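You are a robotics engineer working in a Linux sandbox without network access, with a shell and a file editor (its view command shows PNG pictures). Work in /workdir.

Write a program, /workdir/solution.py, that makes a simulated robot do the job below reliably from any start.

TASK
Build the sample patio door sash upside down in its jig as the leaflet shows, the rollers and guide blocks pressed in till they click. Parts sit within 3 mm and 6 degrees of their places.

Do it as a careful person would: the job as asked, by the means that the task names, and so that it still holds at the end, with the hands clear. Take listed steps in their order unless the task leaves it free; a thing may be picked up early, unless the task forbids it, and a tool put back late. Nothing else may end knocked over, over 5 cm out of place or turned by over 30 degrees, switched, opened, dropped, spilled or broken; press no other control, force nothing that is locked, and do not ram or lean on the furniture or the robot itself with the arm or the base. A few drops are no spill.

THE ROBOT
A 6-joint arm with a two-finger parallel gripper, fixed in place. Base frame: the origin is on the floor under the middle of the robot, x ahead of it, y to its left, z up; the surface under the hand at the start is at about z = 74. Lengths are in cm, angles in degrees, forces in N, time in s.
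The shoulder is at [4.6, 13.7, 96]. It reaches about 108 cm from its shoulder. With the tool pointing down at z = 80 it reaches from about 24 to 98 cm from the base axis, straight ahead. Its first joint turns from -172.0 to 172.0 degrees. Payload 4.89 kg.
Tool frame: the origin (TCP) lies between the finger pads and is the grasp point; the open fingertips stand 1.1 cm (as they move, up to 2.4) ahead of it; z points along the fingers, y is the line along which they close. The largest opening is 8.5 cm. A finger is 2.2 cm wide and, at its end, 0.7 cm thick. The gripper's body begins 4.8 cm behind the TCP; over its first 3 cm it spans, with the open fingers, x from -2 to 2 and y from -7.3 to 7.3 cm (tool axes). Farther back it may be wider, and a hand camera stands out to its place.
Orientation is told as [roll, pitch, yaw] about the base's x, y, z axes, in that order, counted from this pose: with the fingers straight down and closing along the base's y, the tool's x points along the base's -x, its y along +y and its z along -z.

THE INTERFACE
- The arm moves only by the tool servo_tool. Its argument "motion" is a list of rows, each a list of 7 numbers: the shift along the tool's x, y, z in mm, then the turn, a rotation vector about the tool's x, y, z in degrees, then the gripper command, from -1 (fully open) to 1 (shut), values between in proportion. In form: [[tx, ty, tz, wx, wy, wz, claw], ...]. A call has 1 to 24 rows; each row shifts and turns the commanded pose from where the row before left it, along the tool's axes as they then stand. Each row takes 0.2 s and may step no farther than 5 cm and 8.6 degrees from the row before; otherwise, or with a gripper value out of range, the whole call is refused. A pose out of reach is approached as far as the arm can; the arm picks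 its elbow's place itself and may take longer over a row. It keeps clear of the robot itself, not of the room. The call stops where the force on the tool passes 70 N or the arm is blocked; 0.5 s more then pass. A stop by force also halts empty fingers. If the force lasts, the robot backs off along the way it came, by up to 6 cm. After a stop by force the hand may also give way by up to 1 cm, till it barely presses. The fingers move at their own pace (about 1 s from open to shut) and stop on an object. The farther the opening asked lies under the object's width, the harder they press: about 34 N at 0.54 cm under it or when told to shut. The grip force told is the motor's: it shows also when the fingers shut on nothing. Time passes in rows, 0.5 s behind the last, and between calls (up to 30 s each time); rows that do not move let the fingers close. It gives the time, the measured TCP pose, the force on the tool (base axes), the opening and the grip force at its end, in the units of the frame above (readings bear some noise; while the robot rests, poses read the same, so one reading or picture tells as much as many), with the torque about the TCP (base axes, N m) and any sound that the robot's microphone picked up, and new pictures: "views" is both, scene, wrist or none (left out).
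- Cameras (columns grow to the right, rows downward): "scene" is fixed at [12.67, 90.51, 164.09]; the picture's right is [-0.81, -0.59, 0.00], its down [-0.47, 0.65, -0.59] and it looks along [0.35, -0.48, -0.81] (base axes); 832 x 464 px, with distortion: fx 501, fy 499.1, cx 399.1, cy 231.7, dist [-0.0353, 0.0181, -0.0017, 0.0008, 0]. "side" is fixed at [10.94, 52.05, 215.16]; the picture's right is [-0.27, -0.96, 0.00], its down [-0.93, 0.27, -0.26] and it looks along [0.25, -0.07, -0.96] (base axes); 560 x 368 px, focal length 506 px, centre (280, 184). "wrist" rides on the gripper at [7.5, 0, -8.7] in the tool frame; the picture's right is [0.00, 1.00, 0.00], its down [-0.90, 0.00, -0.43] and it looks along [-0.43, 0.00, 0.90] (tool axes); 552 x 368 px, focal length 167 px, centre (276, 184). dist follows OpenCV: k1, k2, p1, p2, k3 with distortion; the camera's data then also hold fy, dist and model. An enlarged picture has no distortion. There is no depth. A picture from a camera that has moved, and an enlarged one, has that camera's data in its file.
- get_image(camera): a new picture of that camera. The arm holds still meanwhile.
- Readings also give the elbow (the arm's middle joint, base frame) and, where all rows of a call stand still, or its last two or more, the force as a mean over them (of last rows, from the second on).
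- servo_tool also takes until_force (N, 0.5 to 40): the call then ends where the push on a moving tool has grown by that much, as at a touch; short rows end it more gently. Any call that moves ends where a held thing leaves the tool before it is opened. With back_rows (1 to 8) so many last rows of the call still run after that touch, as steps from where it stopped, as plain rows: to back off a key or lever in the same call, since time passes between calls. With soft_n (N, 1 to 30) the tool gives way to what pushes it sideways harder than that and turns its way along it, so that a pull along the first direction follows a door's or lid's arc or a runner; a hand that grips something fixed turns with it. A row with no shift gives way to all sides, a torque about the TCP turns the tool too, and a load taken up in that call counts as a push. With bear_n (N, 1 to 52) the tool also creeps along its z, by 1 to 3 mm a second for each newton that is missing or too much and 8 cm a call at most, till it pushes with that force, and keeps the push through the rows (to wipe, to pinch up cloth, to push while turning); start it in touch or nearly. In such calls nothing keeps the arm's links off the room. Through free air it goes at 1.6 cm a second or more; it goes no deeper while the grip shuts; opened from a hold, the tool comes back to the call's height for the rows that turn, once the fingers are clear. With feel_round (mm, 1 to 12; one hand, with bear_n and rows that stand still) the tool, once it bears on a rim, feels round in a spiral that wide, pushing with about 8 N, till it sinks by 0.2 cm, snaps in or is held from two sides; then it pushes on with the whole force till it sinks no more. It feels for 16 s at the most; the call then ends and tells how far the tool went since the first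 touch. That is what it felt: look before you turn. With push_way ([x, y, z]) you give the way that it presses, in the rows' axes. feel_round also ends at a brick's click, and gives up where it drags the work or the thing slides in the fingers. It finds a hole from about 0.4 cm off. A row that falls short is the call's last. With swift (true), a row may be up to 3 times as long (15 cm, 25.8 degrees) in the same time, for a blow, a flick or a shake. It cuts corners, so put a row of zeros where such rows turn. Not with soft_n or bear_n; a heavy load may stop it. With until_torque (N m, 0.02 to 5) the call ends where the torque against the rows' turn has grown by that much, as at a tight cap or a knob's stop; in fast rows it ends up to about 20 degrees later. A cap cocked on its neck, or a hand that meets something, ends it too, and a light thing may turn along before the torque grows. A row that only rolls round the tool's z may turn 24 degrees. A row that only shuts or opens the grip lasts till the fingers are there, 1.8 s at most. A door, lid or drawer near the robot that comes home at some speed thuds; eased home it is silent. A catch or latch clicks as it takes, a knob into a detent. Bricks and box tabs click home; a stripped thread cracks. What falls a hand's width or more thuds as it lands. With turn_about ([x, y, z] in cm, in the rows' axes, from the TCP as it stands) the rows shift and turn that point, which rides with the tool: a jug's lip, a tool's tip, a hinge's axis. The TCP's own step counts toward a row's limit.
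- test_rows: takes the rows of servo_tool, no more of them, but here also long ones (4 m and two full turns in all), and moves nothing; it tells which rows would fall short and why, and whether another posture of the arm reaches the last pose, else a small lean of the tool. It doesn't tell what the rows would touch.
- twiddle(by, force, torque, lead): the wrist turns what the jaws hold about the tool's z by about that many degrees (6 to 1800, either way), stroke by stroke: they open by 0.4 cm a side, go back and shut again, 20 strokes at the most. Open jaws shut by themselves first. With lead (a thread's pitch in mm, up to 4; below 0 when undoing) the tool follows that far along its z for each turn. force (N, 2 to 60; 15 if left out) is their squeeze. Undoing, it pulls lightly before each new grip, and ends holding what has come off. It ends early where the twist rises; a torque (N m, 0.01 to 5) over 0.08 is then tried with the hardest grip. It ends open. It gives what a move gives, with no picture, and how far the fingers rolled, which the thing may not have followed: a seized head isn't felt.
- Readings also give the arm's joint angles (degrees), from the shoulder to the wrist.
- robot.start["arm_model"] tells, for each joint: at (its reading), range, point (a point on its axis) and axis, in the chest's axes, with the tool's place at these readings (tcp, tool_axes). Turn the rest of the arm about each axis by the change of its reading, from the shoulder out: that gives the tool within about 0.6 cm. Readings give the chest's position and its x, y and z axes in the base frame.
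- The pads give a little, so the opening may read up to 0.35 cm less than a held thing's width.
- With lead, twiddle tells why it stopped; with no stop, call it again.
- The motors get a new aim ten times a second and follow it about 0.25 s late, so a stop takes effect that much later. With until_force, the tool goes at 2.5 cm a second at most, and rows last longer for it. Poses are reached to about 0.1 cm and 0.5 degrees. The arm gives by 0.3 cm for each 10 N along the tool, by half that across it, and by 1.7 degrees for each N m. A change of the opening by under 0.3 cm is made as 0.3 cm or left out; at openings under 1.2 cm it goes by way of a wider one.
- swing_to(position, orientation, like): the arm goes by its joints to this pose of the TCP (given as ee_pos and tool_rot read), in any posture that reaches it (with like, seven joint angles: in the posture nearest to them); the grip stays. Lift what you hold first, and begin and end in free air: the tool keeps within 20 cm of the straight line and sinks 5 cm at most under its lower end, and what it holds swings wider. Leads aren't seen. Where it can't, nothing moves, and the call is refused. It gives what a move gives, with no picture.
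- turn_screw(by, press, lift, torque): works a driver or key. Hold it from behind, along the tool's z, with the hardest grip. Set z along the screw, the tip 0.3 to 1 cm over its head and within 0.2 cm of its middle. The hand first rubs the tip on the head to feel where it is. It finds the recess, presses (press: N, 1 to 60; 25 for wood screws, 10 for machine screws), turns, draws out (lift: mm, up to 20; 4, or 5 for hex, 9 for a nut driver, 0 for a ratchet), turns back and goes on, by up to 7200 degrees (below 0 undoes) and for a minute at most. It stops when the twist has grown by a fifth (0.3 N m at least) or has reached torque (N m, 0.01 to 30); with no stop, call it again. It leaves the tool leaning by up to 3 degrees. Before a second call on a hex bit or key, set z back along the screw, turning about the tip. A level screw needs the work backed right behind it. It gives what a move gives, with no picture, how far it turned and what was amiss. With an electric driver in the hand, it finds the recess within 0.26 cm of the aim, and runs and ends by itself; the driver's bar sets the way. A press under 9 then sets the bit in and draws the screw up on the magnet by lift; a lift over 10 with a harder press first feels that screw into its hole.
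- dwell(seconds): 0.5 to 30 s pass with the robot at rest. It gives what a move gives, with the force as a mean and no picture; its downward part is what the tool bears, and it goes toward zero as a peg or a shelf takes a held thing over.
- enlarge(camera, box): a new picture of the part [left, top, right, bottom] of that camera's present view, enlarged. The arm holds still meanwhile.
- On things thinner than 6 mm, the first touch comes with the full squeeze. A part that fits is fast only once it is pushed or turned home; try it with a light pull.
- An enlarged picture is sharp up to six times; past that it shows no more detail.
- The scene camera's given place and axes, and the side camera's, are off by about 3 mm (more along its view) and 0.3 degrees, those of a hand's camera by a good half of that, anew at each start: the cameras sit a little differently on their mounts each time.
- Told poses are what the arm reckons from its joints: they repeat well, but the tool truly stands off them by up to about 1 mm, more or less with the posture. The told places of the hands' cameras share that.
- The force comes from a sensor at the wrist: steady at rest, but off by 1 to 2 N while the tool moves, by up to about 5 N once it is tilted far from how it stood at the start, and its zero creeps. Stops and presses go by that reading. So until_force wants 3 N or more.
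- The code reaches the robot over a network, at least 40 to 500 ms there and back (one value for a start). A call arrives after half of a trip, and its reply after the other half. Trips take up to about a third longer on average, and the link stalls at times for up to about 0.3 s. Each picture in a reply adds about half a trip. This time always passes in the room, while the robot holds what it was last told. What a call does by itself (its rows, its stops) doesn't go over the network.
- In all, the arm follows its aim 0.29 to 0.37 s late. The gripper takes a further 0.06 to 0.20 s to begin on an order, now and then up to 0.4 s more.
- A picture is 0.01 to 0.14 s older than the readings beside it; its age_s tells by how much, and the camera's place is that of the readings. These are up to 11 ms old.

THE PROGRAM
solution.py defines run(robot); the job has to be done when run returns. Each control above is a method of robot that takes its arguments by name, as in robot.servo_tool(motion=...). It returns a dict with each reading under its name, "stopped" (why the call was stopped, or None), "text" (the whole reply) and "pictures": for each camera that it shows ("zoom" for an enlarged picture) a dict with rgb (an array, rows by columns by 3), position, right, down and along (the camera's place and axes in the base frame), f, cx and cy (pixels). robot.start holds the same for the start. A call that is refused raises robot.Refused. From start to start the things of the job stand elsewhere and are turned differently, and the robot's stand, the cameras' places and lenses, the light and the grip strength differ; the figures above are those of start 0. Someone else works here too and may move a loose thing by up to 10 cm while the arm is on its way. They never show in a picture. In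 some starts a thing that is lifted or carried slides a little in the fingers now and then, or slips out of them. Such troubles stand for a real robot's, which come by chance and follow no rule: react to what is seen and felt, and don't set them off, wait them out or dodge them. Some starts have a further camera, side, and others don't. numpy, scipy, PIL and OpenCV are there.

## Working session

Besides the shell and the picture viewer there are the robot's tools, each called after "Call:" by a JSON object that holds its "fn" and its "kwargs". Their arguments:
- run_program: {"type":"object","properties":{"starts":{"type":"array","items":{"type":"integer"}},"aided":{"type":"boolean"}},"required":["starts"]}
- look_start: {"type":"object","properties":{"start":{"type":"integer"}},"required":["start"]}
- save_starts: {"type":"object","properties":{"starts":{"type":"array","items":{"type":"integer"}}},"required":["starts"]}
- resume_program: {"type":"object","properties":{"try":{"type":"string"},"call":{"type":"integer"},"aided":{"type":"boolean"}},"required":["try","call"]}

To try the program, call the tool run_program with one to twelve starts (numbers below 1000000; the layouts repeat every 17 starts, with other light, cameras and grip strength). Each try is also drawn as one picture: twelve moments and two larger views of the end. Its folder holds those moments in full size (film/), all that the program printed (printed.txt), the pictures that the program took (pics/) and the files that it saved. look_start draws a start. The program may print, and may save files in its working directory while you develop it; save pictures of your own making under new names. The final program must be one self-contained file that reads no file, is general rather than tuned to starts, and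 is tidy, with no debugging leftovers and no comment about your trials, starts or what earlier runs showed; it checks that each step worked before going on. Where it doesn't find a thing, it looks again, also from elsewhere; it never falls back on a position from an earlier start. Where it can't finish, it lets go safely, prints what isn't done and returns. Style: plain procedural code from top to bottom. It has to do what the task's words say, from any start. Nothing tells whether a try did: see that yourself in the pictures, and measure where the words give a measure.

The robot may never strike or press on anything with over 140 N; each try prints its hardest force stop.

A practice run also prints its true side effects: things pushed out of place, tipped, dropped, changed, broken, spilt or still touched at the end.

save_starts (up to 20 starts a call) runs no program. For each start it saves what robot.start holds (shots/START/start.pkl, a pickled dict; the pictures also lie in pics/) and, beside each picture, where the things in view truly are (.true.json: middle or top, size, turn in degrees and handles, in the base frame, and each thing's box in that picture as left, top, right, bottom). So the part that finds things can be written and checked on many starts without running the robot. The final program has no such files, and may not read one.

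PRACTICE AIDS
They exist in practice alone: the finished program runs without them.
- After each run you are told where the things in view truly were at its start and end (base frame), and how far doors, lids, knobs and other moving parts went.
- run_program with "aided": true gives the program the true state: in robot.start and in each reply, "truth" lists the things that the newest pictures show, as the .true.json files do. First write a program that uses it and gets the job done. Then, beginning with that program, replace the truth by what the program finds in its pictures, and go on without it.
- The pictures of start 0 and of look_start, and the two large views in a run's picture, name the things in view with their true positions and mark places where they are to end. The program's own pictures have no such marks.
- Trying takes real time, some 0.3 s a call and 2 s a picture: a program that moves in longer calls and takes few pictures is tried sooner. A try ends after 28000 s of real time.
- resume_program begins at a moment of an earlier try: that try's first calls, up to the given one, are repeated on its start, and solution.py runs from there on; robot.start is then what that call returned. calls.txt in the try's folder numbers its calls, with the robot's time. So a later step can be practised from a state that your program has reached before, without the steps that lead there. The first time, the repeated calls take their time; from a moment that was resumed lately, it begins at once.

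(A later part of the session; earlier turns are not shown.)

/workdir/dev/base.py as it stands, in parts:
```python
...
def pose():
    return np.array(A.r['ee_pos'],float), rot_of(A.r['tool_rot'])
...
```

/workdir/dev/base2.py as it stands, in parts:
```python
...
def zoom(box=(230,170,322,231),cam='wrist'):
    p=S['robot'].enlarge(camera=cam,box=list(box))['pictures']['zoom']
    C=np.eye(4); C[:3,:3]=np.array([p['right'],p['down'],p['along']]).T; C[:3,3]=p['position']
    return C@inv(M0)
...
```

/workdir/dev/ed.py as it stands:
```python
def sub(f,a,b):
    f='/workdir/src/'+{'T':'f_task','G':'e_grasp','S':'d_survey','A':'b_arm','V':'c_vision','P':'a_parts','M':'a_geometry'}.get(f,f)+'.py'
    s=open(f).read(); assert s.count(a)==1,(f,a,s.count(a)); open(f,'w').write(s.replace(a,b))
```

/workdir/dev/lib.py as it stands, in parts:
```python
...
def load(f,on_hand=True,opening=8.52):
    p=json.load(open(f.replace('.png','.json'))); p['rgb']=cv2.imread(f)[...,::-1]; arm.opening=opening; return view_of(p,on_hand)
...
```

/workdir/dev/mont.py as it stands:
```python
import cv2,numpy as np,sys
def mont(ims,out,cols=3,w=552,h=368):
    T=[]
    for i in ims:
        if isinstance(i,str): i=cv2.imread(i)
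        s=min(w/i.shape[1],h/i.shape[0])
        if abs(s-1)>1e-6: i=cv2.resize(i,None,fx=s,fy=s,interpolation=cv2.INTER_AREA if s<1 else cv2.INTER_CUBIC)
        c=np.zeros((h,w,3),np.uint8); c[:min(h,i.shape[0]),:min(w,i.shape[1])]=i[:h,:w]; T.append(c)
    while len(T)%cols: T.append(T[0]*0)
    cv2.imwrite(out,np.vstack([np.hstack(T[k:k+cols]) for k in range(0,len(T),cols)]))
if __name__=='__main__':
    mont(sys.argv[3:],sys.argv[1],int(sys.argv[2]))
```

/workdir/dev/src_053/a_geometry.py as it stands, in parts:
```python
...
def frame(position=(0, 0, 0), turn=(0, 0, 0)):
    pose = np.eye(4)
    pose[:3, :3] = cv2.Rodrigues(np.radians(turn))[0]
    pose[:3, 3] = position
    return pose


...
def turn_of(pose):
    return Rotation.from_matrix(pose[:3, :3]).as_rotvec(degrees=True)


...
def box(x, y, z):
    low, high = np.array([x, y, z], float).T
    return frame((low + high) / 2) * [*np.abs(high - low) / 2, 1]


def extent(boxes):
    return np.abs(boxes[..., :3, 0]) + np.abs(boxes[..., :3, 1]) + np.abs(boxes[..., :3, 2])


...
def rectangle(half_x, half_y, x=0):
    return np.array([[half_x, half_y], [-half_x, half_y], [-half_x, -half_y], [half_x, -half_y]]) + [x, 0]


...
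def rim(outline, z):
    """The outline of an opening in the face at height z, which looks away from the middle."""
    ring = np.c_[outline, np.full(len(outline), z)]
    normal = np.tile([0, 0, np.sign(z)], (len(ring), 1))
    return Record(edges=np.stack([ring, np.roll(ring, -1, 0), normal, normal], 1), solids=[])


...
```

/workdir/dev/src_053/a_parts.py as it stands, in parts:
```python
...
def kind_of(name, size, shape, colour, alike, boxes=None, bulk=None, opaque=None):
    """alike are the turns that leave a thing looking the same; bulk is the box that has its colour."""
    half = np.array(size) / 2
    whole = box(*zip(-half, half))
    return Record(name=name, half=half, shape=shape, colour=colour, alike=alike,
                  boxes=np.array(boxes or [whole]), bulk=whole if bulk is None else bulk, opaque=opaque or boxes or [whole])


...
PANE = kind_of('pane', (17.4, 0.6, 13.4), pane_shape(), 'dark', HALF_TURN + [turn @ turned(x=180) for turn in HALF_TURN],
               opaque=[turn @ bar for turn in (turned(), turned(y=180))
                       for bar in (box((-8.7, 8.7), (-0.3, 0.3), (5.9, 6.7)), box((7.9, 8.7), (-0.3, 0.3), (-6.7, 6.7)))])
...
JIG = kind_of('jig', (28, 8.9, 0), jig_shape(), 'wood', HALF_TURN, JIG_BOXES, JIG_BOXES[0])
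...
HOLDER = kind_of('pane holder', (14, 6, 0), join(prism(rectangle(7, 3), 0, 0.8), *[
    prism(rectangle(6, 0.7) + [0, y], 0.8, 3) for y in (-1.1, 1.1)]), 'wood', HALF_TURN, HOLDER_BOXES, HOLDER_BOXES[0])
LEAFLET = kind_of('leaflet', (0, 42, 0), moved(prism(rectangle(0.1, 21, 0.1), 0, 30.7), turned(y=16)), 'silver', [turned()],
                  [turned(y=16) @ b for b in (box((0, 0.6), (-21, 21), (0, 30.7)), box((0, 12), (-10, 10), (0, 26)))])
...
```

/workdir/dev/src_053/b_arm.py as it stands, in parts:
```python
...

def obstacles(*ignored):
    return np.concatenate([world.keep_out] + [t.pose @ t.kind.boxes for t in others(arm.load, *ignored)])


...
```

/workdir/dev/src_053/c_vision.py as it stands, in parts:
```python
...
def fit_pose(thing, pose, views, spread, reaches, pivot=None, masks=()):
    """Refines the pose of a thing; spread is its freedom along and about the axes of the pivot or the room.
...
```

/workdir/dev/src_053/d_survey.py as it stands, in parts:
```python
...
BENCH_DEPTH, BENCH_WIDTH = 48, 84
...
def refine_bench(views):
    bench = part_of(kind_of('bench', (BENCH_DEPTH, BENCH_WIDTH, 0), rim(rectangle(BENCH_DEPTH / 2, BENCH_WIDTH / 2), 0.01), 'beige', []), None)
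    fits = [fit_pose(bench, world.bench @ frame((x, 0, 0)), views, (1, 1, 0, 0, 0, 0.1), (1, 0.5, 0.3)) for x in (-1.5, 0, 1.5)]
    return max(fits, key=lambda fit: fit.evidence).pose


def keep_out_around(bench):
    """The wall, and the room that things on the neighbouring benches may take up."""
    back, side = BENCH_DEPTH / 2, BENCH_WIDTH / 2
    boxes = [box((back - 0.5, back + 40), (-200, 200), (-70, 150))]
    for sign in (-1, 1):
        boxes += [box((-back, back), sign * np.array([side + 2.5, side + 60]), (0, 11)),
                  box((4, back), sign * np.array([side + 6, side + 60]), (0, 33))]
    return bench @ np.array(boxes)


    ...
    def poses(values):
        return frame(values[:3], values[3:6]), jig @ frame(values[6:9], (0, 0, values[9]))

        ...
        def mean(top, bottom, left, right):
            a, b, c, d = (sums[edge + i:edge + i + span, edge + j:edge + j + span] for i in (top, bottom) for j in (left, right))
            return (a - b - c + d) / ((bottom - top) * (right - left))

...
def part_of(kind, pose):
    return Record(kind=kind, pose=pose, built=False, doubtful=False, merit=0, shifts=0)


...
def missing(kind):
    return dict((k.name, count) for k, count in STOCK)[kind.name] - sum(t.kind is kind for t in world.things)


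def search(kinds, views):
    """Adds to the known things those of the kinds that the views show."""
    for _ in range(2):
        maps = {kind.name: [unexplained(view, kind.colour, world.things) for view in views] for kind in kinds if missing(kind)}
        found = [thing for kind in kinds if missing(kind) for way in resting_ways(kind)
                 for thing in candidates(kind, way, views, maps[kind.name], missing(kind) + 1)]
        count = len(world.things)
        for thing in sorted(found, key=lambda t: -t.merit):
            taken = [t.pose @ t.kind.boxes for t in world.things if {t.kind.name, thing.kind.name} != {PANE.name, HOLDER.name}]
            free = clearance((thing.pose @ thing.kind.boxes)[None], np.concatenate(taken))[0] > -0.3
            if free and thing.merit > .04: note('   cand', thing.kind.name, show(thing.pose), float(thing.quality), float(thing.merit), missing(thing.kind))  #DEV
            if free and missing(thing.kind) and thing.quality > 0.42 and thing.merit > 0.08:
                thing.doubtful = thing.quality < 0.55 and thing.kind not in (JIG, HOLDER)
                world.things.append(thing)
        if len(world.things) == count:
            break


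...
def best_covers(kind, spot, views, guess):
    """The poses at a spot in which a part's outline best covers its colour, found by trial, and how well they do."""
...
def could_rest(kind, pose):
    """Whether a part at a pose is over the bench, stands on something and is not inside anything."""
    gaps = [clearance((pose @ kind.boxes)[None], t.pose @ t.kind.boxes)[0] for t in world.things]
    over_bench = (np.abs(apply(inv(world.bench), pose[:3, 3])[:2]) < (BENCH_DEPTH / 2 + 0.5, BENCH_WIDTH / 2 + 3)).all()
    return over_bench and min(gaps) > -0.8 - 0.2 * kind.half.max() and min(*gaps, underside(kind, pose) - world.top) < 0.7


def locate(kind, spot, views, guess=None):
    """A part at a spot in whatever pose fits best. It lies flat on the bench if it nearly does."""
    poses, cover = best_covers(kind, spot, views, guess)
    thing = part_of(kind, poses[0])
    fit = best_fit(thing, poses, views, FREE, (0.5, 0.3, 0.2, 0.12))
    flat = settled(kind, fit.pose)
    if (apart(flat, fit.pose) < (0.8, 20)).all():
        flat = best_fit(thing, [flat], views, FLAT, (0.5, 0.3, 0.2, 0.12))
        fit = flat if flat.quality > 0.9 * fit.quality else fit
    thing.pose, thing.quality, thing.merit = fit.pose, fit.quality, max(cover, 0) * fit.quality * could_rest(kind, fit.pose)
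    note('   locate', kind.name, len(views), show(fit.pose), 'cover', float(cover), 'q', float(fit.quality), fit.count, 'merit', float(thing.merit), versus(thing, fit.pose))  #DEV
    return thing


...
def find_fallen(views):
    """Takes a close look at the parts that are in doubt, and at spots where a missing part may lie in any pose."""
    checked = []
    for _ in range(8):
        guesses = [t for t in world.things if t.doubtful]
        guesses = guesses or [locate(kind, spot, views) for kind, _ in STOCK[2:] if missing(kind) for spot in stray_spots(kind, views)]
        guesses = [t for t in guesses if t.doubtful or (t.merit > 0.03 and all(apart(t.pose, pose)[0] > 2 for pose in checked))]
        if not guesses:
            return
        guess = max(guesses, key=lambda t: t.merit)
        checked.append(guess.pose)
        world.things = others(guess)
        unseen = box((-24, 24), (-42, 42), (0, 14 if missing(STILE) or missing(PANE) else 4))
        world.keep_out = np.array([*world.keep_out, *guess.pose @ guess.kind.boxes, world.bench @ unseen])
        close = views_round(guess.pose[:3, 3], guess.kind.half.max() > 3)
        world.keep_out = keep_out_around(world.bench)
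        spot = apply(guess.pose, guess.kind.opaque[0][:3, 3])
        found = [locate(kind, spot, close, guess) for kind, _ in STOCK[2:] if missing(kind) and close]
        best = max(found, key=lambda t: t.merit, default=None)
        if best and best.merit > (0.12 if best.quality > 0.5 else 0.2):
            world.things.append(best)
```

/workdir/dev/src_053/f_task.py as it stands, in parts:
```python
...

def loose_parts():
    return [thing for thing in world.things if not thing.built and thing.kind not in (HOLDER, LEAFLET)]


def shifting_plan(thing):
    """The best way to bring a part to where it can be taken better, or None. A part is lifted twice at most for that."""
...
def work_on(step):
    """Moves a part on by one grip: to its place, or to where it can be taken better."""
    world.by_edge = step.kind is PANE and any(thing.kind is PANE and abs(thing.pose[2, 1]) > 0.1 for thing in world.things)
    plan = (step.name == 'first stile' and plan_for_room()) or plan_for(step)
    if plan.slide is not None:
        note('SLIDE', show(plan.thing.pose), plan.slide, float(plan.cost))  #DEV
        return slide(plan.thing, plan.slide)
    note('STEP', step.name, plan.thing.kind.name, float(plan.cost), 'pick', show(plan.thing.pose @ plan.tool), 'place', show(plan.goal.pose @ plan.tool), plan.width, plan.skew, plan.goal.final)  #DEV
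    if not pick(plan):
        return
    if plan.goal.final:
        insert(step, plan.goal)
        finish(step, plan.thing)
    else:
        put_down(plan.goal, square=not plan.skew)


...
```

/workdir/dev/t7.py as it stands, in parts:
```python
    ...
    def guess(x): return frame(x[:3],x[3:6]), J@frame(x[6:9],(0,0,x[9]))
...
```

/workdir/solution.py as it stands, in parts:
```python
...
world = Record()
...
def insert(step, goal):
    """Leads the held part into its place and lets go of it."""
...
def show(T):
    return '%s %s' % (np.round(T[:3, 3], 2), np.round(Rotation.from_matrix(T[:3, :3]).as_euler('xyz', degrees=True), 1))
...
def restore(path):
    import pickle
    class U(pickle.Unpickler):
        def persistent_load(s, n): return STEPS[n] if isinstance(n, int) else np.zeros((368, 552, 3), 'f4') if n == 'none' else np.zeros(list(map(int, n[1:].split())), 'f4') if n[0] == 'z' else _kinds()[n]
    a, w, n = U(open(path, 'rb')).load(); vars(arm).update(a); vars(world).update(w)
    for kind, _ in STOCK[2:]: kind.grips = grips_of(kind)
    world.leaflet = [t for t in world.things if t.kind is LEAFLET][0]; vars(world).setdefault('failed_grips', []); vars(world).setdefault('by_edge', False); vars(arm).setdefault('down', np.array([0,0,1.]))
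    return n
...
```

```bash
cd /workdir; grep -nE 'STEP|TROUBLE|survey|locate|cand|look|DUMP|heard' runs/054_start125/o.txt | sed -e 's/  */ /g' -e 's/\[[0-9]*\] //' | awk '/STEP second roller/{f=1} f' | cut -c1-200 | head -70
```

```text
362:STEP second roller roller 17.66 pick [68.41 19.77 76.54] [-180. 30. 176.8] place [48.36 15.62 76.92] [-180. -60. -90.] 5.00 0.00 False
367:look roller [69.5 19.74 74.72] [-90. 0. 86.7] [ 36. 23. -10.] 0.59 123 shift [0.05 0.15] ERR [ 0.2 -0.06 0.02] yaw 86.7/-93.0 tilt 90.0/90
385:look roller [48.38 13.9 75.87] [ 0. 0. 179.7] [41. -3. 7.] 0.68 110 shift [0.1 0.31] ERR [0.18 0. 0.07] yaw 179.7/0.0 tilt 0.0/0
386:DUMP 306 second roller
387:STEP second roller roller 2.09 pick [48.38 13.9 79.21] [180. -0. 179.7] place [58.63 47.87 97.26] [-180. 0. -90.6] 0.84 0.00 True
392:look roller [48.4 13.84 75.87] [ 0. 0. -179.8] [ 38. -4. -15.] 0.65 108 shift [0.07 0.51] ERR [ 0.2 -0.06 0.07] yaw -179.8/0.0 tilt 0.0/0
397:servo 24 [0.12 0.26] t647.9 [55.4, 44.46, 102.32] [0.2, 0.1, 89.2] F[-0.2, 0.4, -0.7] w0.0 stopped in row 24: the held thing left the tool; the commanded pose is now the measured on heard: thud
399:TROUBLE the roller slipped out of the fingers
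400:DUMP 317 second roller upset
411:cand roller [58.84 86.45 74.72] [ 90. 0. 165.4] 0.37 0.06 1
412:locate roller 8 [35.74 44.66 74.4 ] [ 93.1 0.4 -90. ] cover 0.48 q 0.35 179 merit 0.17 ERR [-16.96 5.06 -1.4 ] yaw -90.0/91.0 tilt 86.9/0
413:locate roller 8 [36.6 34.85 73.91] [-169.5 -0.1 90. ] cover 0.46 q 0.38 190 merit 0.17 ERR [-16.1 -4.75 -1.89] yaw 90.0/91.0 tilt 10.5/0
414:locate roller 8 [36.8 34.72 75.56] [-4.2 0.1 90. ] cover 0.46 q 0.34 155 merit 0.15 ERR [-15.9 -4.88 -0.24] yaw 90.0/91.0 tilt 4.2/0
422:locate roller 5 [36.02 33.56 75.7 ] [ 39.3 -1.1 -90.2] cover 0.70 q 0.25 524 merit 0.18 ERR [-16.68 -6.04 -0.1 ] yaw -90.2/91.0 tilt 39.3/0
423:locate roller 8 [35.74 44.66 74.4 ] [ 93.1 0.4 -90. ] cover 0.48 q 0.35 179 merit 0.17 ERR [-16.96 5.06 -1.4 ] yaw -90.0/91.0 tilt 86.9/0
424:locate roller 8 [36.6 34.85 73.91] [-169.5 -0.1 90. ] cover 0.46 q 0.38 190 merit 0.17 ERR [-16.1 -4.75 -1.89] yaw 90.0/91.0 tilt 10.5/0
425:locate roller 8 [36.8 34.72 75.56] [-4.2 0.1 90. ] cover 0.46 q 0.34 155 merit 0.15 ERR [-15.9 -4.88 -0.24] yaw 90.0/91.0 tilt 4.2/0
433:locate roller 5 [36.1 46.79 75.2 ] [ 36.4 -10.9 -90.9] cover 0.65 q 0.20 448 merit 0.13 ERR [-16.6 7.19 -0.6 ] yaw -90.9/91.0 tilt 37.8/0
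434:locate roller 8 [35.74 44.66 74.4 ] [ 93.1 0.4 -90. ] cover 0.48 q 0.35 179 merit 0.17 ERR [-16.96 5.06 -1.4 ] yaw -90.0/91.0 tilt 86.9/0
435:locate roller 8 [36.6 34.85 73.91] [-169.5 -0.1 90. ] cover 0.46 q 0.38 190 merit 0.17 ERR [-16.1 -4.75 -1.89] yaw 90.0/91.0 tilt 10.5/0
436:locate roller 8 [36.8 34.72 75.56] [-4.2 0.1 90. ] cover 0.46 q 0.34 155 merit 0.15 ERR [-15.9 -4.88 -0.24] yaw 90.0/91.0 tilt 4.2/0
437:survey: missing ['roller'] []
441:DUMP 362 second roller
442:TROUBLE no roller was found
443:DUMP 362 second roller upset
454:cand roller [52.82 39.56 75.87] [ 0. 0. 91.2] 0.72 0.22 1
455:cand roller [58.65 85.86 74.72] [90. 0. 27.4] 0.33 0.05 0
456:cand roller [36.84 25.38 76.52] [-75.5 90. 0. ] 0.30 0.05 0
457:cand roller [51.04 85.79 74.72] [90. 0. 25.6] 0.31 0.04 0
458:survey: missing [] []
459:DUMP 379 second roller
460:STEP second roller roller 5.78 pick [52.2 39.55 78.8 ] [-180. 15. -178.8] place [58. 47.87 97.45] [180. 15. 179.4] 2.40 0.00 True
465:look roller [52.88 39.57 75.87] [ 0. 0. 91.1] [ 45. -8. -20.] 0.68 120 shift [0.06 0.06] ERR [ 0.18 -0.03 0.07] yaw 91.1/91.0 tilt 0.0/0
471:TROUBLE the roller slipped out of the fingers
472:DUMP 389 second roller upset
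484:cand roller [58.42 86.43 74.72] [ 90. 0. 167.5] 0.38 0.06 1
485:locate roller 8 [53.38 39.64 75.87] [ 0. 0. -87.9] cover 0.13 q 0.72 271 merit 0.10 ERR [ 0.18 -0.06 0.07] yaw -87.9/92.0 tilt 0.0/0
486:locate roller 8 [36.55 43.86 76.09] [ 10.9 -2.9 -90.3] cover 0.28 q 0.36 164 merit 0.10 ERR [-16.65 4.16 0.29] yaw -90.3/92.0 tilt 11.3/0
487:locate roller 8 [36.26 36.66 75.87] [ 0. 0. -85.] cover 0.26 q 0.30 146 merit 0.08 ERR [-16.94 -3.04 0.07] yaw -85.0/92.0 tilt 0.0/0
496:locate roller 5 [36.02 42.52 75.77] [-40.3 11.7 89.4] cover 0.71 q 0.23 506 merit 0.17 ERR [-17.18 2.82 -0.03] yaw 89.4/92.0 tilt 41.7/0
497:locate roller 8 [53.38 39.64 75.87] [ 0. 0. -87.9] cover 0.13 q 0.72 271 merit 0.10 ERR [ 0.18 -0.06 0.07] yaw -87.9/92.0 tilt 0.0/0
498:locate roller 8 [36.55 43.86 76.09] [ 10.9 -2.9 -90.3] cover 0.28 q 0.36 164 merit 0.10 ERR [-16.65 4.16 0.29] yaw -90.3/92.0 tilt 11.3/0
499:locate roller 8 [36.26 36.66 75.87] [ 0. 0. -85.] cover 0.26 q 0.30 146 merit 0.08 ERR [-16.94 -3.04 0.07] yaw -85.0/92.0 tilt 0.0/0
506:locate roller 6 [53.97 39.69 75.1 ] [-152.8 2.3 -85.9] cover 0.23 q 0.34 570 merit 0.08 ERR [ 0.77 -0.01 -0.7 ] yaw -85.9/92.0 tilt 27.2/0
507:locate roller 8 [53.38 39.64 75.87] [ 0. 0. -87.9] cover 0.13 q 0.72 271 merit 0.10 ERR [ 0.18 -0.06 0.07] yaw -87.9/92.0 tilt 0.0/0
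508:locate roller 8 [36.55 43.86 76.09] [ 10.9 -2.9 -90.3] cover 0.28 q 0.36 164 merit 0.10 ERR [-16.65 4.16 0.29] yaw -90.3/92.0 tilt 11.3/0
509:locate roller 8 [36.26 36.66 75.87] [ 0. 0. -85.] cover 0.26 q 0.30 146 merit 0.08 ERR [-16.94 -3.04 0.07] yaw -85.0/92.0 tilt 0.0/0
518:locate roller 5 [36.04 37.8 75.16] [ 40.2 0.2 -90. ] cover 0.71 q 0.30 473 merit 0.21 ERR [-17.16 -1.9 -0.64] yaw -90.0/92.0 tilt 40.2/0
519:survey: missing [] []
520:DUMP 445 second roller
521:STEP second roller roller 4.49 pick [33.88 37.79 77.71] [-139.8 0.2 -90. ] place [58.63 47.87 97.26] [-180. 0. -90.6] 0.84 0.00 True
527:look roller [35.71 37.82 75.16] [ 40.2 0.2 -90.2] [ 3. -13.] 0.33 106 shift [0.32 0.17] ERR [-17.49 -1.88 -0.64] yaw -90.2/92.0 tilt 40.2/0
528:TROUBLE the roller is not where it was
529:DUMP 451 second roller upset
540:cand roller [59.28 86.44 74.72] [ 90. 0. 159.9] 0.36 0.06 1
541:locate roller 8 [36.81 45.05 75.44] [-1.9 -0.1 89.9] cover 0.48 q 0.36 159 merit 0.17 ERR [-16.39 5.35 -0.36] yaw 89.9/92.0 tilt 1.9/0
542:locate roller 8 [36.65 35.22 74. ] [172.5 0.1 -90.1] cover 0.43 q 0.38 178 merit 0.16 ERR [-16.55 -4.48 -1.8 ] yaw -90.1/92.0 tilt 7.5/0
543:locate roller 8 [36.62 32.96 73.92] [171. 0.4 -90.4] cover 0.43 q 0.40 171 merit 0.17 ERR [-16.58 -6.74 -1.88] yaw -90.4/92.0 tilt 9.0/0
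553:locate roller 5 [36.18 30.67 75.06] [-32. -4.8 89.7] cover 0.74 q 0.22 552 merit 0.16 ERR [-17.02 -9.03 -0.74] yaw 89.7/92.0 tilt 32.3/0
554:locate roller 8 [36.81 45.05 75.44] [-1.9 -0.1 89.9] cover 0.48 q 0.36 159 merit 0.17 ERR [-16.39 5.35 -0.36] yaw 89.9/92.0 tilt 1.9/0
555:locate roller 8 [36.65 35.22 74. ] [172.5 0.1 -90.1] cover 0.43 q 0.38 178 merit 0.16 ERR [-16.55 -4.48 -1.8 ] yaw -90.1/92.0 tilt 7.5/0
556:locate roller 8 [36.62 32.96 73.92] [171. 0.4 -90.4] cover 0.43 q 0.40 171 merit 0.17 ERR [-16.58 -6.74 -1.88] yaw -90.4/92.0 tilt 9.0/0
565:locate roller 5 [36.02 48.4 76.01] [-40. 1.6 89.9] cover 0.71 q 0.24 543 merit 0.17 ERR [-17.18 8.7 0.21] yaw 89.9/92.0 tilt 40.0/0
566:locate roller 8 [36.81 45.05 75.44] [-1.9 -0.1 89.9] cover 0.48 q 0.36 159 merit 0.17 ERR [-16.39 5.35 -0.36] yaw 89.9/92.0 tilt 1.9/0
567:locate roller 8 [36.65 35.22 74. ] [172.5 0.1 -90.1] cover 0.43 q 0.38 178 merit 0.16 ERR [-16.55 -4.48 -1.8 ] yaw -90.1/92.0 tilt 7.5/0
568:locate roller 8 [36.62 32.96 73.92] [171. 0.4 -90.4] cover 0.43 q 0.40 171 merit 0.17 ERR [-16.58 -6.74 -1.88] yaw -90.4/92.0 tilt 9.0/0
576:locate roller 5 [35.99 33.18 75.83] [-40.6 4. 89.8] cover 0.71 q 0.23 548 merit 0.17 ERR [-17.21 -6.52 0.03] yaw 89.8/92.0 tilt 40.8/0
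577:locate roller 8 [36.81 45.05 75.44] [-1.9 -0.1 89.9] cover 0.48 q 0.36 159 merit 0.17 ERR [-16.39 5.35 -0.36] yaw 89.9/92.0 tilt 1.9/0
578:locate roller 8 [36.65 35.22 74. ] [172.5 0.1 -90.1] cover 0.43 q 0.38 178 merit 0.16 ERR [-16.55 -4.48 -1.8 ] yaw -90.1/92.0 tilt 7.5/0
579:locate roller 8 [36.62 32.96 73.92] [171. 0.4 -90.4] cover 0.43 q 0.40 171 merit 0.17 ERR [-16.58 -6.74 -1.88] yaw -90.4/92.0 tilt 9.0/0
```

```bash
cd /workdir; grep -nE 'STEP|TROUBLE|survey|locate|cand|look|DUMP|heard' runs/054_start128/o.txt | sed -e 's/  */ /g' -e 's/\[[0-9]*\] //' | awk '/STEP dust/{f=1} f' | cut -c1-200 | head -40; cat dev/pic.py; ls runs/054_start125/pics | tail -3
```

```text
428:STEP dust seal dust seal 3.13 pick [76.59 7.84 77.58] [ 180. 0. -167.5] place [63.63 37.47 97.08] [-180. 0. -90.2] 1.14 0.00 True
433:look dust seal [76.6 7.91 75.14] [ 0. 0. 13.3] [31. 10. -0. -4. 11. -1.] 0.61 100 shift [0.07 0.78] ERR [ 0. -0.09 -0.06] yaw 13.3/-166.0 tilt 0.0/0
438:servo 24 [0.1 0.6] t669.5 [65.14, 26.91, 103.68] [0.1, 0.6, 57.3] F[-0.1, -0.1, -0.1] w0.0 stopped in row 24: the held thing left the tool; the commanded pose is now the measured on heard: thud
440:TROUBLE the dust seal slipped out of the fingers
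441:DUMP 339 dust seal upset
452:cand dust seal [65.88 88.14 75.14] [0. 0. 1.4] 0.37 0.07 1
453:cand dust seal [56.17 81.2 74.64] [90. 0. 35.5] 0.30 0.04 1
454:cand dust seal [62.88 80.63 74.64] [ 90. 0. 142.6] 0.30 0.04 1
455:locate dust seal 8 [87.29 -1.15 76.74] [-59.4 26.3 47.9] cover 0.06 q 0.41 50 merit 0.00 ERR [11.39 5.85 2.04] yaw 47.9/-79.0 tilt 62.8/90
456:locate dust seal 8 [88.06 79.75 76.25] [-116.5 -30.5 -132.7] cover -0.01 q 0.64 18 merit 0.00 ERR [12.16 86.75 1.55] yaw -132.7/-79.0 tilt 67.4/90
457:locate dust seal 8 [83.8 78.74 79.88] [104.9 37. 28.2] cover -0.01 q 0.51 33 merit 0.00 ERR [ 7.9 85.74 5.18] yaw 28.2/-79.0 tilt 78.2/90
458:survey: missing ['dust seal'] []
462:DUMP 360 dust seal
463:TROUBLE no dust seal was found
464:DUMP 360 dust seal upset
475:cand dust seal [56.17 81.22 74.64] [90. 0. 38.5] 0.34 0.06 1
476:cand dust seal [63.33 80.55 74.64] [ 90. 0. 143.9] 0.34 0.05 1
477:cand dust seal [65.81 87.97 75.14] [ 0. 0. 12.6] 0.31 0.05 1
478:locate dust seal 8 [88.08 -1.13 76.78] [125.7 27. 54.8] cover 0.07 q 0.28 52 merit 0.00 ERR [12.18 5.87 2.08] yaw 54.8/-79.0 tilt 58.7/90
479:locate dust seal 8 [86.69 -1.8 77.97] [-51. -17.1 101.3] cover 0.07 q 0.29 46 merit 0.00 ERR [10.79 5.2 3.27] yaw 101.3/-79.0 tilt 53.0/90
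480:locate dust seal 8 [85.05 35.54 75.65] [ 86.5 -45.7 -174.1] cover -0.08 q 0.26 66 merit 0.00 ERR [ 9.15 42.54 0.95] yaw -174.1/-79.0 tilt 87.6/90
481:survey: missing ['dust seal'] []
485:DUMP 381 dust seal
486:TROUBLE no dust seal was found
487:DUMP 381 dust seal upset
498:cand dust seal [75.83 -7.12 74.64] [ 90. 0. 101.5] 0.71 0.25 1
499:cand dust seal [71.04 -8.38 75.74] [86.5 90. 0. ] 0.40 0.07 0
500:cand dust seal [66.02 87.92 75.14] [ 0. 0. 10.8] 0.36 0.06 0
501:cand dust seal [56.95 81.35 74.64] [ 90. 0. 144.4] 0.33 0.05 0
502:cand dust seal [55.85 80.59 75.14] [ 0. 0. 25.4] 0.30 0.04 0
503:survey: missing [] []
504:DUMP 398 dust seal
505:TROUBLE there is no way to take the dust seal
506:DUMP 398 dust seal upset
517:survey: missing [] []
518:DUMP 415 dust seal
519:TROUBLE there is no way to take the dust seal
520:DUMP 415 dust seal upset
531:survey: missing [] []
532:DUMP 432 dust seal
# usage: pic.py run pattern [max]: the wrist zoom pictures taken just before log lines that match
import sys,re,glob,os,json,cv2,numpy as np
d,pat=sys.argv[1:3]; mx=int(sys.argv[3]) if len(sys.argv)>3 else 4
fs=sorted(glob.glob(d+'/pics/*zoom.json'),key=lambda f:int(os.path.basename(f).split('_')[0])); J=[json.load(open(f)) for f in fs]
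from scipy.spatial.transform import Rotation as R
last=None; out=[]; k0=0
for l in open(d+'/o.txt'):
    m=re.search(r' t([\d.]+) \[(.*?)\] \[(.*?)\]',l)
    if m: last=m
    if re.search(pat,l) and len(out)<mx:
        p=np.array(eval(last[2])); Rm=R.from_euler('xyz',eval(last[3]),degrees=True).as_matrix()@np.diag([-1,1,-1]); c=p+Rm@[7.5,0,-8.75]
        k=next((k for k in range(k0,len(J)) if np.linalg.norm(J[k]['position']-c)<0.2),None)
        if k is None: continue
        k0=k+1; im=cv2.imread(fs[k][:-4]+'png'); im=(255*(im/255)**.7).astype('u1'); print(fs[k],l[:150].strip()); out.append(cv2.resize(im,(480,320),interpolation=cv2.INTER_AREA))
while len(out)%3: out.append(0*out[0])
cv2.imwrite(sys.argv[4] if len(sys.argv)>4 else '/tmp/a.png',np.vstack([np.hstack(out[i:i+3]) for i in range(0,len(out),3)]))
727_zoom.png
729_zoom.json
729_zoom.png
```

```bash
cd /workdir; grep -n 'bench' runs/054_start125/o.txt; cat dev/lib.py | head -40; python3 - <<'E'
import sys,os; os.chdir('/tmp'); sys.path.insert(0,'/workdir')
import solution as S, glob, numpy as np
for d in sorted(glob.glob('/workdir/runs/054_*')):
    f=sorted(glob.glob(d+'/s_*.pkl'))[0]
    import pickle
    S.grips_of=lambda k:None
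    S.restore(f); print(d[-3:], S.show(S.world.bench), (S.world.bench-S.world.jig.pose)[:2,3])
E
python3 dev/pic.py runs/054_start125 'locate roller [56] ' 6
```

```text
1:[2] bench 1.10 [61. 43. 74.] [0. 0. 0.]
import sys,glob,pickle,json,os
sys.path.insert(0,'/workdir/dev')
for _f in sorted(glob.glob('/workdir/src/*.py'))+['/workdir/dev/hooks.py']: exec(compile(open(_f).read(),_f,'exec'))
def note(*a): print(*[('%.2f' % v if isinstance(v, float) else v) for v in a])
from mont import mont
arm.opening=8.52; arm.mount_error=np.eye(4); world.scene_error=np.eye(4); arm.shoulder=np.array([6,0,96.]); arm.load=None; world.top=74.
def load(f,on_hand=True,opening=8.52):
    p=json.load(open(f.replace('.png','.json'))); p['rgb']=cv2.imread(f)[...,::-1]; arm.opening=opening; return view_of(p,on_hand)
def start(s): return pickle.load(open(f'/workdir/shots/{s}/start.pkl','rb'))
def truth(s): return json.load(open(f'/workdir/shots/{s%17}/pics/000_scene.true.json'))['things']
def bgr(i): return np.ascontiguousarray(np.nan_to_num(i).clip(0,255).astype('u1')[...,::-1])
def zooms(d): return [load(f) for f in sorted(glob.glob(d+'/pics/*zoom.png')) if abs(json.load(open(f.replace('.png','.json')))['position'][2]-74)<62]
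def drawbox(im,v,B,col=(0,0,255),k=1):
    C=np.array(list(itertools.product((-1,1),repeat=3)),float); uv=(project(v,apply(B,C))+.5)*k-.5
    for i in range(8):
        for j in range(i):
            if np.abs(C[i]-C[j]).sum()==2: cv2.line(im,tuple((uv[i]*16).astype(int)),tuple((uv[j]*16).astype(int)),col,1,cv2.LINE_AA,4)
def draw(v,items,k=2,crop=None,gain=1):
    im=cv2.resize(bgr(255*(v.image/255)**(1/gain)),None,fx=k,fy=k,interpolation=cv2.INTER_CUBIC); P=[]
    for s,T in items:
        m=edge_profiles(v,camera_of(v),s,T,.1,[])
        if not m: continue
        for p,a in zip(m.pixels,m.across):
            t=a[::-1]*[1,-1]*1.2; P.append(p)
            cv2.line(im,*[tuple(np.round(((q+.5)*k-.5)*16).astype(int)) for q in (p-t,p+t)],(0,0,255),1,cv2.LINE_AA,4)
    if crop and P:
        lo=np.maximum((np.min(P,0)-crop)*k,0).astype(int); hi=((np.max(P,0)+crop)*k).astype(int); im=im[lo[1]:hi[1],lo[0]:hi[0]]
    return im
world.things=[]
STARTS=(17,1,2,3,5,6,9,11,12,13,32)
NAMES={'head rail':HEAD_RAIL,'corner peg':PEG,'sash stile':STILE,'acrylic pane':PANE,'roller rail':ROLLER_RAIL,'dust seal':SEAL,'sash roller':ROLLER,'guide block':GUIDE}
def true_things(s):
    out=[]
    for t in truth(s):
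        if t['name'] in NAMES:
            k=NAMES[t['name']]; out.append(Record(kind=k,built=False,pose=frame(t['centre'],(0,0,t['yaw']))@(turned(x=90) if k is ROLLER else turned())))
    return out
KINDS={k.name:k for k in (HEAD_RAIL,ROLLER_RAIL,PEG,STILE,PANE,ROLLER,GUIDE,SEAL,JIG,HOLDER,LEAFLET)}
def load_world(s):
    w=pickle.load(open(glob.glob(f'/workdir/runs/01[67]_start{s}/w.pkl')[0],'rb'))
117 [80.57 32.85 73.94] [0. 0. 0.] [2.08 0.27]
118 [66.58 37.92 74.  ] [0. 0. 0.] [3.04 0.29]
119 [61.43 42.66 73.98] [ 0.   0.  -0.1] [3.02 0.21]
120 [61.45 47.82 73.99] [0. 0. 0.] [2.96 0.37]
121 [66.5  32.91 73.98] [0.  0.  0.1] [3.02 0.32]
122 [76.59 32.78 73.99] [0. 0. 0.] [3.08 0.26]
123 [66.45 37.85 73.93] [ 0.  0. -0.] [3.06 0.32]
124 [75.9  47.76 73.96] [ 0.  0. -0.] [2.46 0.29]
125 [59.35 42.81 74.02] [0. 0. 0.] [0.75 0.34]
126 [66.61 32.79 73.99] [ 0.  0. -0.] [3.01 0.24]
127 [74.31 37.94 73.99] [0. 0. 0.] [0.76 0.31]
128 [66.54 37.69 73.94] [ 0.   0.  -0.1] [3.07 0.26]
runs/054_start125/pics/392_zoom.json [56]    locate roller 5 [36.02 33.56 75.7 ] [ 39.3  -1.1 -90.2] cover 0.70 q 0.25 524 merit 0.18 ERR [-16.68  -6.04  -0.1 ] yaw -90.2/91.0 tilt 39.3/0
runs/054_start125/pics/404_zoom.json [59]    locate roller 5 [36.1  46.79 75.2 ] [ 36.4 -10.9 -90.9] cover 0.65 q 0.20 448 merit 0.13 ERR [-16.6    7.19  -0.6 ] yaw -90.9/91.0 tilt 37.8/0
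runs/054_start125/pics/469_zoom.json [68]    locate roller 5 [36.02 42.52 75.77] [-40.3  11.7  89.4] cover 0.71 q 0.23 506 merit 0.17 ERR [-17.18   2.82  -0.03] yaw 89.4/92.0 tilt 41.7/0
runs/054_start125/pics/481_zoom.json [71]    locate roller 6 [53.97 39.69 75.1 ] [-152.8    2.3  -85.9] cover 0.23 q 0.34 570 merit 0.08 ERR [ 0.77 -0.01 -0.7 ] yaw -85.9/92.0 tilt 27.2/0
runs/054_start125/pics/495_zoom.json [74]    locate roller 5 [36.04 37.8  75.16] [ 40.2   0.2 -90. ] cover 0.71 q 0.30 473 merit 0.21 ERR [-17.16  -1.9   -0.64] yaw -90.0/92.0 tilt 40.2/0
runs/054_start125/pics/533_zoom.json [79]    locate roller 5 [36.18 30.67 75.06] [-32.   -4.8  89.7] cover 0.74 q 0.22 552 merit 0.16 ERR [-17.02  -9.03  -0.74] yaw 89.7/92.0 tilt 32.3/0
```

View /tmp/a.png

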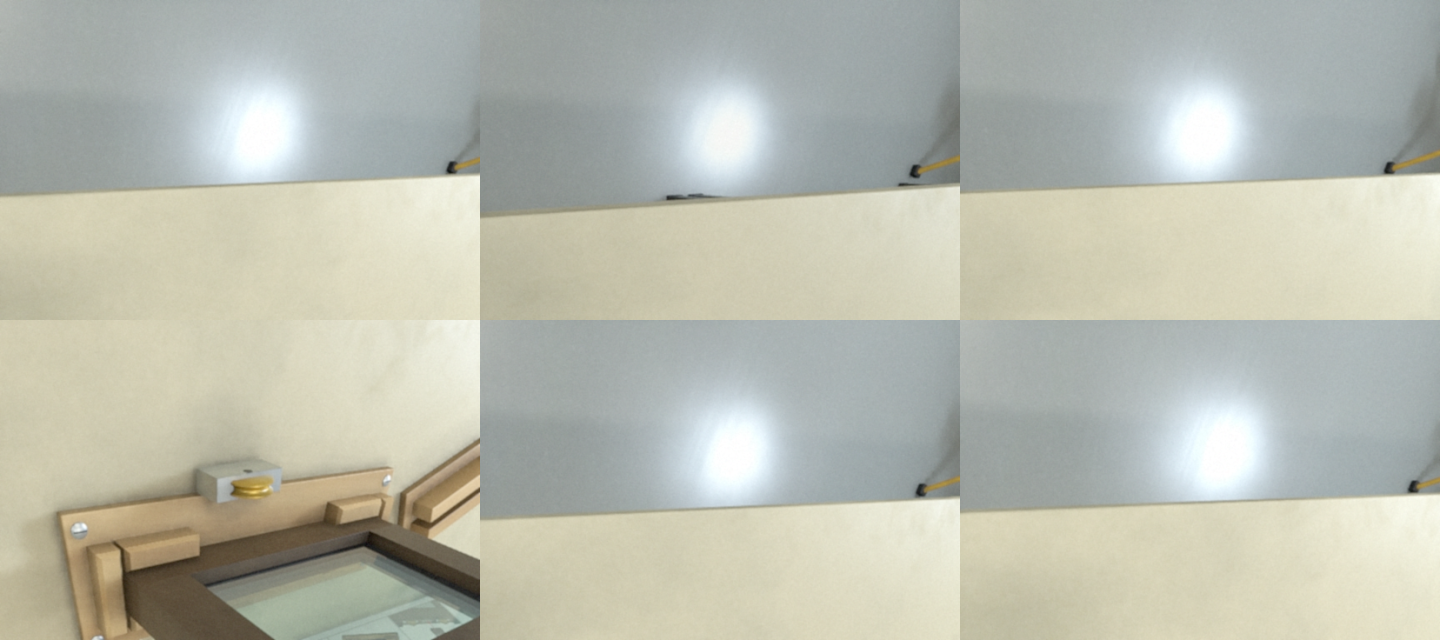

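```bash
cd /workdir; cat > dev/t16.py <<'E'
exec(open('/workdir/dev/lib.py').read())
grips_of=lambda k:None
def first_views(d,n=8):
    fs=sorted(glob.glob(d+'/pics/*zoom.png'),key=lambda f:int(os.path.basename(f).split('_')[0]))[:n]
    return [load(f) for f in fs]
if __name__=='__main__':
  for s in (125,127,117,124,118):
    d='/workdir/runs/054_start%d'%s
    restore(sorted(glob.glob(d+'/s_*.pkl'))[0]); views=first_views(d); world.things=[world.leaflet,world.jig]
    true=frame(world.jig.pose[:3,3]+[3.03,0.3,0])
    print(s, open(d+'/o.txt').readline().strip(), show(true))
    shape=rim(rectangle(24,42),0.01)
    for k in range(4):
        b=part_of(kind_of('bench',(48,84,0),Record(edges=shape.edges[k:k+1],solids=[]),'',[]),None)
        ax=1 if k%2==0 else 0
        out=[]
        for x in np.arange(-3,3.1,.5):
            f=fit_pose(b,true@frame(np.eye(3)[ax]*x),views,(0.01,0.01,0,0,0,0),(0.3,)); out.append(f.evidence)
        print('  edge',shape.edges[k,:2].mean(0)[:2],np.round(out), f.count)
E
python3 dev/t16.py
```

```text
125 [2] bench 1.10 [61. 43. 74.] [0. 0. 0.] [61.63 42.76 74.02] [0. 0. 0.]
  edge [ 0. 42.] [-27. -29. -31. -29. -27. -27.  84.  81. -31. -27. -36.  29. -28.] 161
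  edge [-24.   0.] [ -1.  -2.  -2.  -6. -10. -13.  42. -23. -36. -58. -53. -64. -73.] 383
  edge [  0. -42.] [-22. -20. -23. -14.  47.  53. -28. -32. -33. -35. -34. -37. -36.] 147
  edge [24.  0.] [ -9.  14.   8. -16.  14.  -7.   1.   1.  24.  20. -20. -27. -24.] 121
127 [2] bench 1.08 [74. 37. 74.] [0. 0. 0.] [76.58 37.92 73.99] [0. 0. 0.]
  edge [ 0. 42.] [-28. -30. -32. -27. -27. -23.  89.  86. -31. -29. -33.  33. -27.] 152
  edge [-24.   0.] [-10. -14. -18. -29. -50. -37. 178. -88. -92. -96. -93. -83. -78.] 380
  edge [  0. -42.] [-21. -22. -24. -17.  72.  79. -28. -31. -32. -33. -35. -34. -33.] 151
  edge [24.  0.] [ -8.  15.  18. -14.  -3.  10.   7. -13.  14.  25. -10. -21. -21.] 126
117 [3] bench 1.07 [81. 33. 74.] [0. 0. 0.] [81.52 32.87 73.94] [0. 0. 0.]
  edge [ 0. 42.] [-30. -28. -32. -27. -26. -12.  98. 100. -31. -31. -31.  30. -30.] 169
  edge [-24.   0.] [ -0.  -0.  -0.  -1.  -2.  -5.  39. -34. -67. -76. -77. -84. -63.] 370
  edge [  0. -42.] [-20. -24. -21. -14.  61.  72. -25. -33. -31. -34. -35. -36. -35.] 144
  edge [24.  0.] [-17.   6.  -9. -17.  40.  12.   6.  -6.  24.  12. -22. -24. -28.] 122
124 [3] bench 1.14 [76. 48. 74.] [0. 0. 0.] [76.47 47.77 73.96] [0. 0. 0.]
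  edge [ 0. 42.] [-35. -33. -36. -35. -34.  -1. 115. 109. -25. -31. -34.  30. -25.] 178
  edge [-24.   0.] [ -1.  -3.  -4.  -6.  -8.  -1.  60. -37. -68. -80. -84. -82. -82.] 365
  edge [  0. -42.] [-22. -22. -25. -17.  76.  82. -25. -32. -34. -35. -36. -37. -36.] 139
  edge [24.  0.] [-16.   9.  -1. -20.  26.  19.  17. -13.  19.  17. -24. -29. -25.] 117
118 [2] bench 1.01 [65. 38. 74.] [0. 0. 0.] [66.57 37.93 74.  ] [0. 0. 0.]
  edge [ 0. 42.] [-25. -26. -30. -33. -31.  -3. 116. 111. -27. -31. -32.  26. -19.] 187
  edge [-24.   0.] [ -4.  -9. -14. -18. -23. -28. 152. -78. -82. -76. -71. -73. -73.] 385
  edge [  0. -42.] [-18. -17. -21. -16.  57.  63. -19. -26. -27. -28. -28. -28. -27.] 151
  edge [24.  0.] [  5.  22.   3. -18.  18.  12.  13.  -9.  20.  22. -14. -19. -21.] 112
```

```bash
cd /workdir; python3 - <<'E'
exec(open('/workdir/dev/ed.py').read())
sub('S','''    bench = part_of(kind_of('bench', (BENCH_DEPTH, BENCH_WIDTH, 0), rim(rectangle(BENCH_DEPTH / 2, BENCH_WIDTH / 2), 0.01), 'beige', []), None)
    fits = [fit_pose(bench, world.bench @ frame((x, 0, 0)), views, (1, 1, 0, 0, 0, 0.1), (1, 0.5, 0.3)) for x in (-1.5, 0, 1.5)]
''','''    """The bench's pose, set by its front edge."""
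    front = Record(edges=rim(rectangle(BENCH_DEPTH / 2, BENCH_WIDTH / 2), 0.01).edges[1:2], solids=[])
    bench = Record(kind=Record(shape=front))
    fits = [fit_pose(bench, world.bench @ frame((x, 0, 0)), views, (0.2, 0, 0, 0, 0, 0.1), (0.3,)) for x in np.arange(-3, 3.1, 0.3)]
''')
E
cat > dev/t17.py <<'E'
exec(open('/workdir/dev/t16.py').read().split("if __name__")[0])
import re,time
for d in sorted(glob.glob('/workdir/runs/054_*')+glob.glob('/workdir/runs/04[12]_*')):
    if not glob.glob(d+'/pics/*zoom.png'): continue
    restore(sorted(glob.glob(d+'/s_*.pkl'))[0]); views=first_views(d); world.things=[world.leaflet,world.jig]
    m=re.findall(r'\[([^\]]*)\]',open(d+'/o.txt').readline()); p=np.array(m[1].split(),float); yaw=float(m[2].split()[2])
    world.bench=frame((*p[:2],world.top),(0,0,yaw)); t=time.time(); b=refine_bench(views)
    print(d[-12:], (world.bench-world.jig.pose)[:2,3], yaw, (b-world.jig.pose)[:2,3], turn_of(b)[2].round(2), round(time.time()-t,1))
E
python3 dev/t17.py
```

```text
/041_start81 [2.48 0.55] 0.0 [3.05 0.55] -0.02 0.1
/041_start82 [1.58 0.42] 0.0 [3.01 0.42] -0.0 0.1
/041_start83 [1.61 0.41] 0.0 [3.03 0.41] 0.04 0.1
/041_start84 [2.61 0.28] 0.0 [3.04 0.28] 0.05 0.1
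/041_start85 [ 2.43 -1.65] 0.0 [ 3.07 -1.65] 0.07 0.1
/041_start86 [2.52 0.39] 0.0 [3.02 0.39] 0.02 0.1
/041_start87 [3.6  0.49] 0.0 [3.01 0.49] 0.01 0.1
/041_start88 [ 3.52 -0.56] 0.0 [ 3.08 -0.56] -0.0 0.1
/041_start89 [ 3.57 -0.47] 0.0 [ 3.08 -0.47] -0.03 0.1
/041_start90 [2.47 0.44] 0.0 [3.04 0.44] 0.03 0.1
/041_start91 [ 3.49 -0.5 ] 0.0 [ 3.11 -0.5 ] -0.02 0.1
/041_start92 [3.55 0.47] 0.0 [3.05 0.47] -0.03 0.1
042_start100 [ 2.56 -0.51] 0.0 [ 3.08 -0.51] 0.02 0.1
042_start101 [2.45 0.43] 0.0 [3.05 0.43] -0.03 0.1
042_start102 [2.64 0.5 ] 0.0 [2.99 0.5 ] -0.0 0.1
042_start103 [ 2.42 -1.46] 0.0 [ 2.99 -1.46] -0.11 0.1
042_start104 [3.55 0.52] 0.0 [3.03 0.52] -0.03 0.1
/042_start93 [2.52 1.43] 0.0 [3.05 1.43] 0.02 0.1
/042_start94 [1.49 0.38] 0.0 [3.04 0.38] 0.06 0.1
/042_start95 [1.56 0.44] 0.0 [3.03 0.44] 0.02 0.1
/042_start96 [2.6  0.46] 0.0 [3.03 0.46] 0.02 0.1
/042_start97 [2.54 0.5 ] 0.0 [2.99 0.5 ] -0.09 0.1
/042_start98 [ 3.51 -0.59] 0.0 [ 3.03 -0.59] 0.0 0.1
/042_start99 [3.5  0.52] 0.0 [3.11 0.52] 0.02 0.1
054_start117 [2.51 0.43] 0.0 [3.04 0.43] 0.05 0.1
054_start118 [1.46 0.37] 0.0 [3.04 0.37] 0.05 0.1
054_start119 [ 2.59 -0.46] 0.0 [ 3.03 -0.46] -0.11 0.1
054_start120 [1.51 0.55] 0.0 [2.96 0.55] 0.01 0.1
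054_start121 [2.51 0.41] 0.0 [3.02 0.41] 0.07 0.1
054_start122 [ 2.49 -0.52] 0.0 [ 3.09 -0.52] 0.03 0.1
054_start123 [3.6  0.48] 0.0 [3.06 0.48] -0.01 0.1
054_start124 [2.56 0.53] 0.0 [3.05 0.53] 0.02 0.1
054_start125 [2.4  0.54] 0.0 [3.05 0.54] 0.01 0.1
054_start126 [ 2.4  -0.55] 0.0 [ 3.01 -0.55] -0.03 0.1
054_start127 [ 0.45 -0.62] 0.0 [ 3.03 -0.62] 0.07 0.1
054_start128 [ 2.53 -0.42] 0.0 [ 3.07 -0.42] -0.04 0.1
```

```bash
cd /workdir; python3 - <<'E'
exec(open('/workdir/dev/ed.py').read())
sub('S','''    """The wall, and the room that things on the neighbouring benches may take up."""
    back, side = BENCH_DEPTH / 2, BENCH_WIDTH / 2
    boxes = [box((back - 0.5, back + 40), (-200, 200), (-70, 150))]
    for sign in (-1, 1):
        boxes += [box((-back, back), sign * np.array([side + 2.5, side + 60]), (0, 11)),
                  box((4, back), sign * np.array([side + 6, side + 60]), (0, 33))]
''','''    """The wall, and the room that things on the neighbouring benches may take up, beyond any part that has strayed there."""
    back, side = BENCH_DEPTH / 2, BENCH_WIDTH / 2
    boxes = [box((back - 0.5, back + 40), (-200, 200), (-70, 150))]
    parts = [inv(bench) @ thing.pose @ thing.kind.bulk for thing in loose_parts()]
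    for sign in (-1, 1):
        free = max([side + 2.5] + [sign * part[1, 3] + extent(part)[1] + 1 for part in parts])
        boxes += [box((-back, back), sign * np.array([free, side + 60]), (0, 11)),
                  box((4, back), sign * np.array([max(free, side + 6), side + 60]), (0, 33))]
''')
sub('T','''def loose_parts():
    return [thing for thing in world.things if not thing.built and thing.kind not in (HOLDER, LEAFLET)]


''','')
sub('A','''def obstacles(*ignored):''','''def loose_parts():
    return [thing for thing in world.things if not thing.built and thing.kind not in (JIG, HOLDER, LEAFLET)]


def obstacles(*ignored):''')
sub('T','''    world.by_edge = step.kind is PANE and''','''    world.keep_out = keep_out_around(world.bench)
    world.by_edge = step.kind is PANE and''')
sub('S','''maps[kind.name], missing(kind) + 1)]''','''maps[kind.name], missing(kind) + 1 + 3 * world.upset)]''')
sub('S','''    poses, cover = best_covers(kind, spot, views, guess)
    thing = part_of(kind, poses[0])
''','''    poses, cover = best_covers(kind, spot, views, guess)
    poses += [guess.pose] if guess else []
    thing = part_of(kind, poses[0])
''')
sub('S','''    thing.pose, thing.quality, thing.merit = fit.pose, fit.quality, max(cover, 0) * fit.quality * could_rest(kind, fit.pose)
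''','''    support = max(cover, 2 * (fit.quality - 0.5) * (fit.count > 150), 0)
    thing.pose, thing.quality, thing.merit = fit.pose, fit.quality, support * fit.quality * could_rest(kind, fit.pose)
''')
sub('S','''        if best and best.merit > (0.12 if best.quality > 0.5 else 0.2):''','''        if best and best.quality > 0.33 and best.merit > (0.12 if best.quality > 0.5 else 0.2):''')
E
grep -h 'locate .* [4567] \[' runs/0[34]*/o.txt runs/05*/o.txt | sed -e 's/  */ /g' -e 's/\[ /[/g' | python3 -c "
import sys,re,numpy as np
good=[];bad=[]
for l in sys.stdin:
    m=re.search(r'locate (.*?) \d \[.*cover (\S+) q (\S+) (\d+) merit (\S+) ERR \[(.*?)\]',l)
    if not m: continue
    e=np.linalg.norm(np.array(m[6].split(),float)); (good if e<.6 else bad).append((m[1],float(m[2]),float(m[3]),int(m[4]),round(e,1)))
print(len(good),len(bad))
print('good lowest q',sorted(good,key=lambda r:r[2])[:8]); print('good lowest cover',sorted(good,key=lambda r:r[1])[:8])
print('bad highest q',sorted(bad,key=lambda r:-r[2])[:14])
"
```

```text
24 35
good lowest q [('roller', 0.32, 0.4, 422, np.float64(0.4)), ('corner peg', 0.26, 0.55, 378, np.float64(0.2)), ('pane', 0.45, 0.56, 910, np.float64(0.3)), ('pane', 0.91, 0.61, 940, np.float64(0.2)), ('pane', 0.91, 0.61, 964, np.float64(0.1)), ('pane', 0.39, 0.62, 993, np.float64(0.0)), ('pane', 1.12, 0.63, 994, np.float64(0.1)), ('roller', 0.17, 0.63, 465, np.float64(0.1))]
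good lowest cover [('roller', 0.17, 0.63, 465, np.float64(0.1)), ('corner peg', 0.21, 0.87, 242, np.float64(0.1)), ('corner peg', 0.26, 0.55, 378, np.float64(0.2)), ('roller', 0.32, 0.4, 422, np.float64(0.4)), ('pane', 0.35, 0.65, 997, np.float64(0.0)), ('pane', 0.38, 0.64, 992, np.float64(0.0)), ('pane', 0.39, 0.62, 993, np.float64(0.0)), ('stile', 0.4, 0.78, 385, np.float64(0.2))]
bad highest q [('pane', 0.24, 0.38, 1138, np.float64(3.0)), ('pane', 0.51, 0.38, 955, np.float64(1.7)), ('corner peg', 0.2, 0.35, 426, np.float64(1.0)), ('pane', 0.42, 0.34, 981, np.float64(2.8)), ('roller', 0.23, 0.34, 570, np.float64(1.0)), ('corner peg', -0.09, 0.33, 210, np.float64(20.2)), ('pane', 0.02, 0.33, 505, np.float64(3.3)), ('corner peg', -0.04, 0.3, 73, np.float64(42.5)), ('roller', 0.71, 0.3, 473, np.float64(17.3)), ('pane', 0.24, 0.29, 916, np.float64(9.0)), ('roller', 0.7, 0.25, 524, np.float64(17.7)), ('roller', 0.71, 0.25, 515, np.float64(19.9)), ('roller', 0.71, 0.25, 412, np.float64(17.0)), ('roller', 0.64, 0.25, 513, np.float64(17.6))]
```

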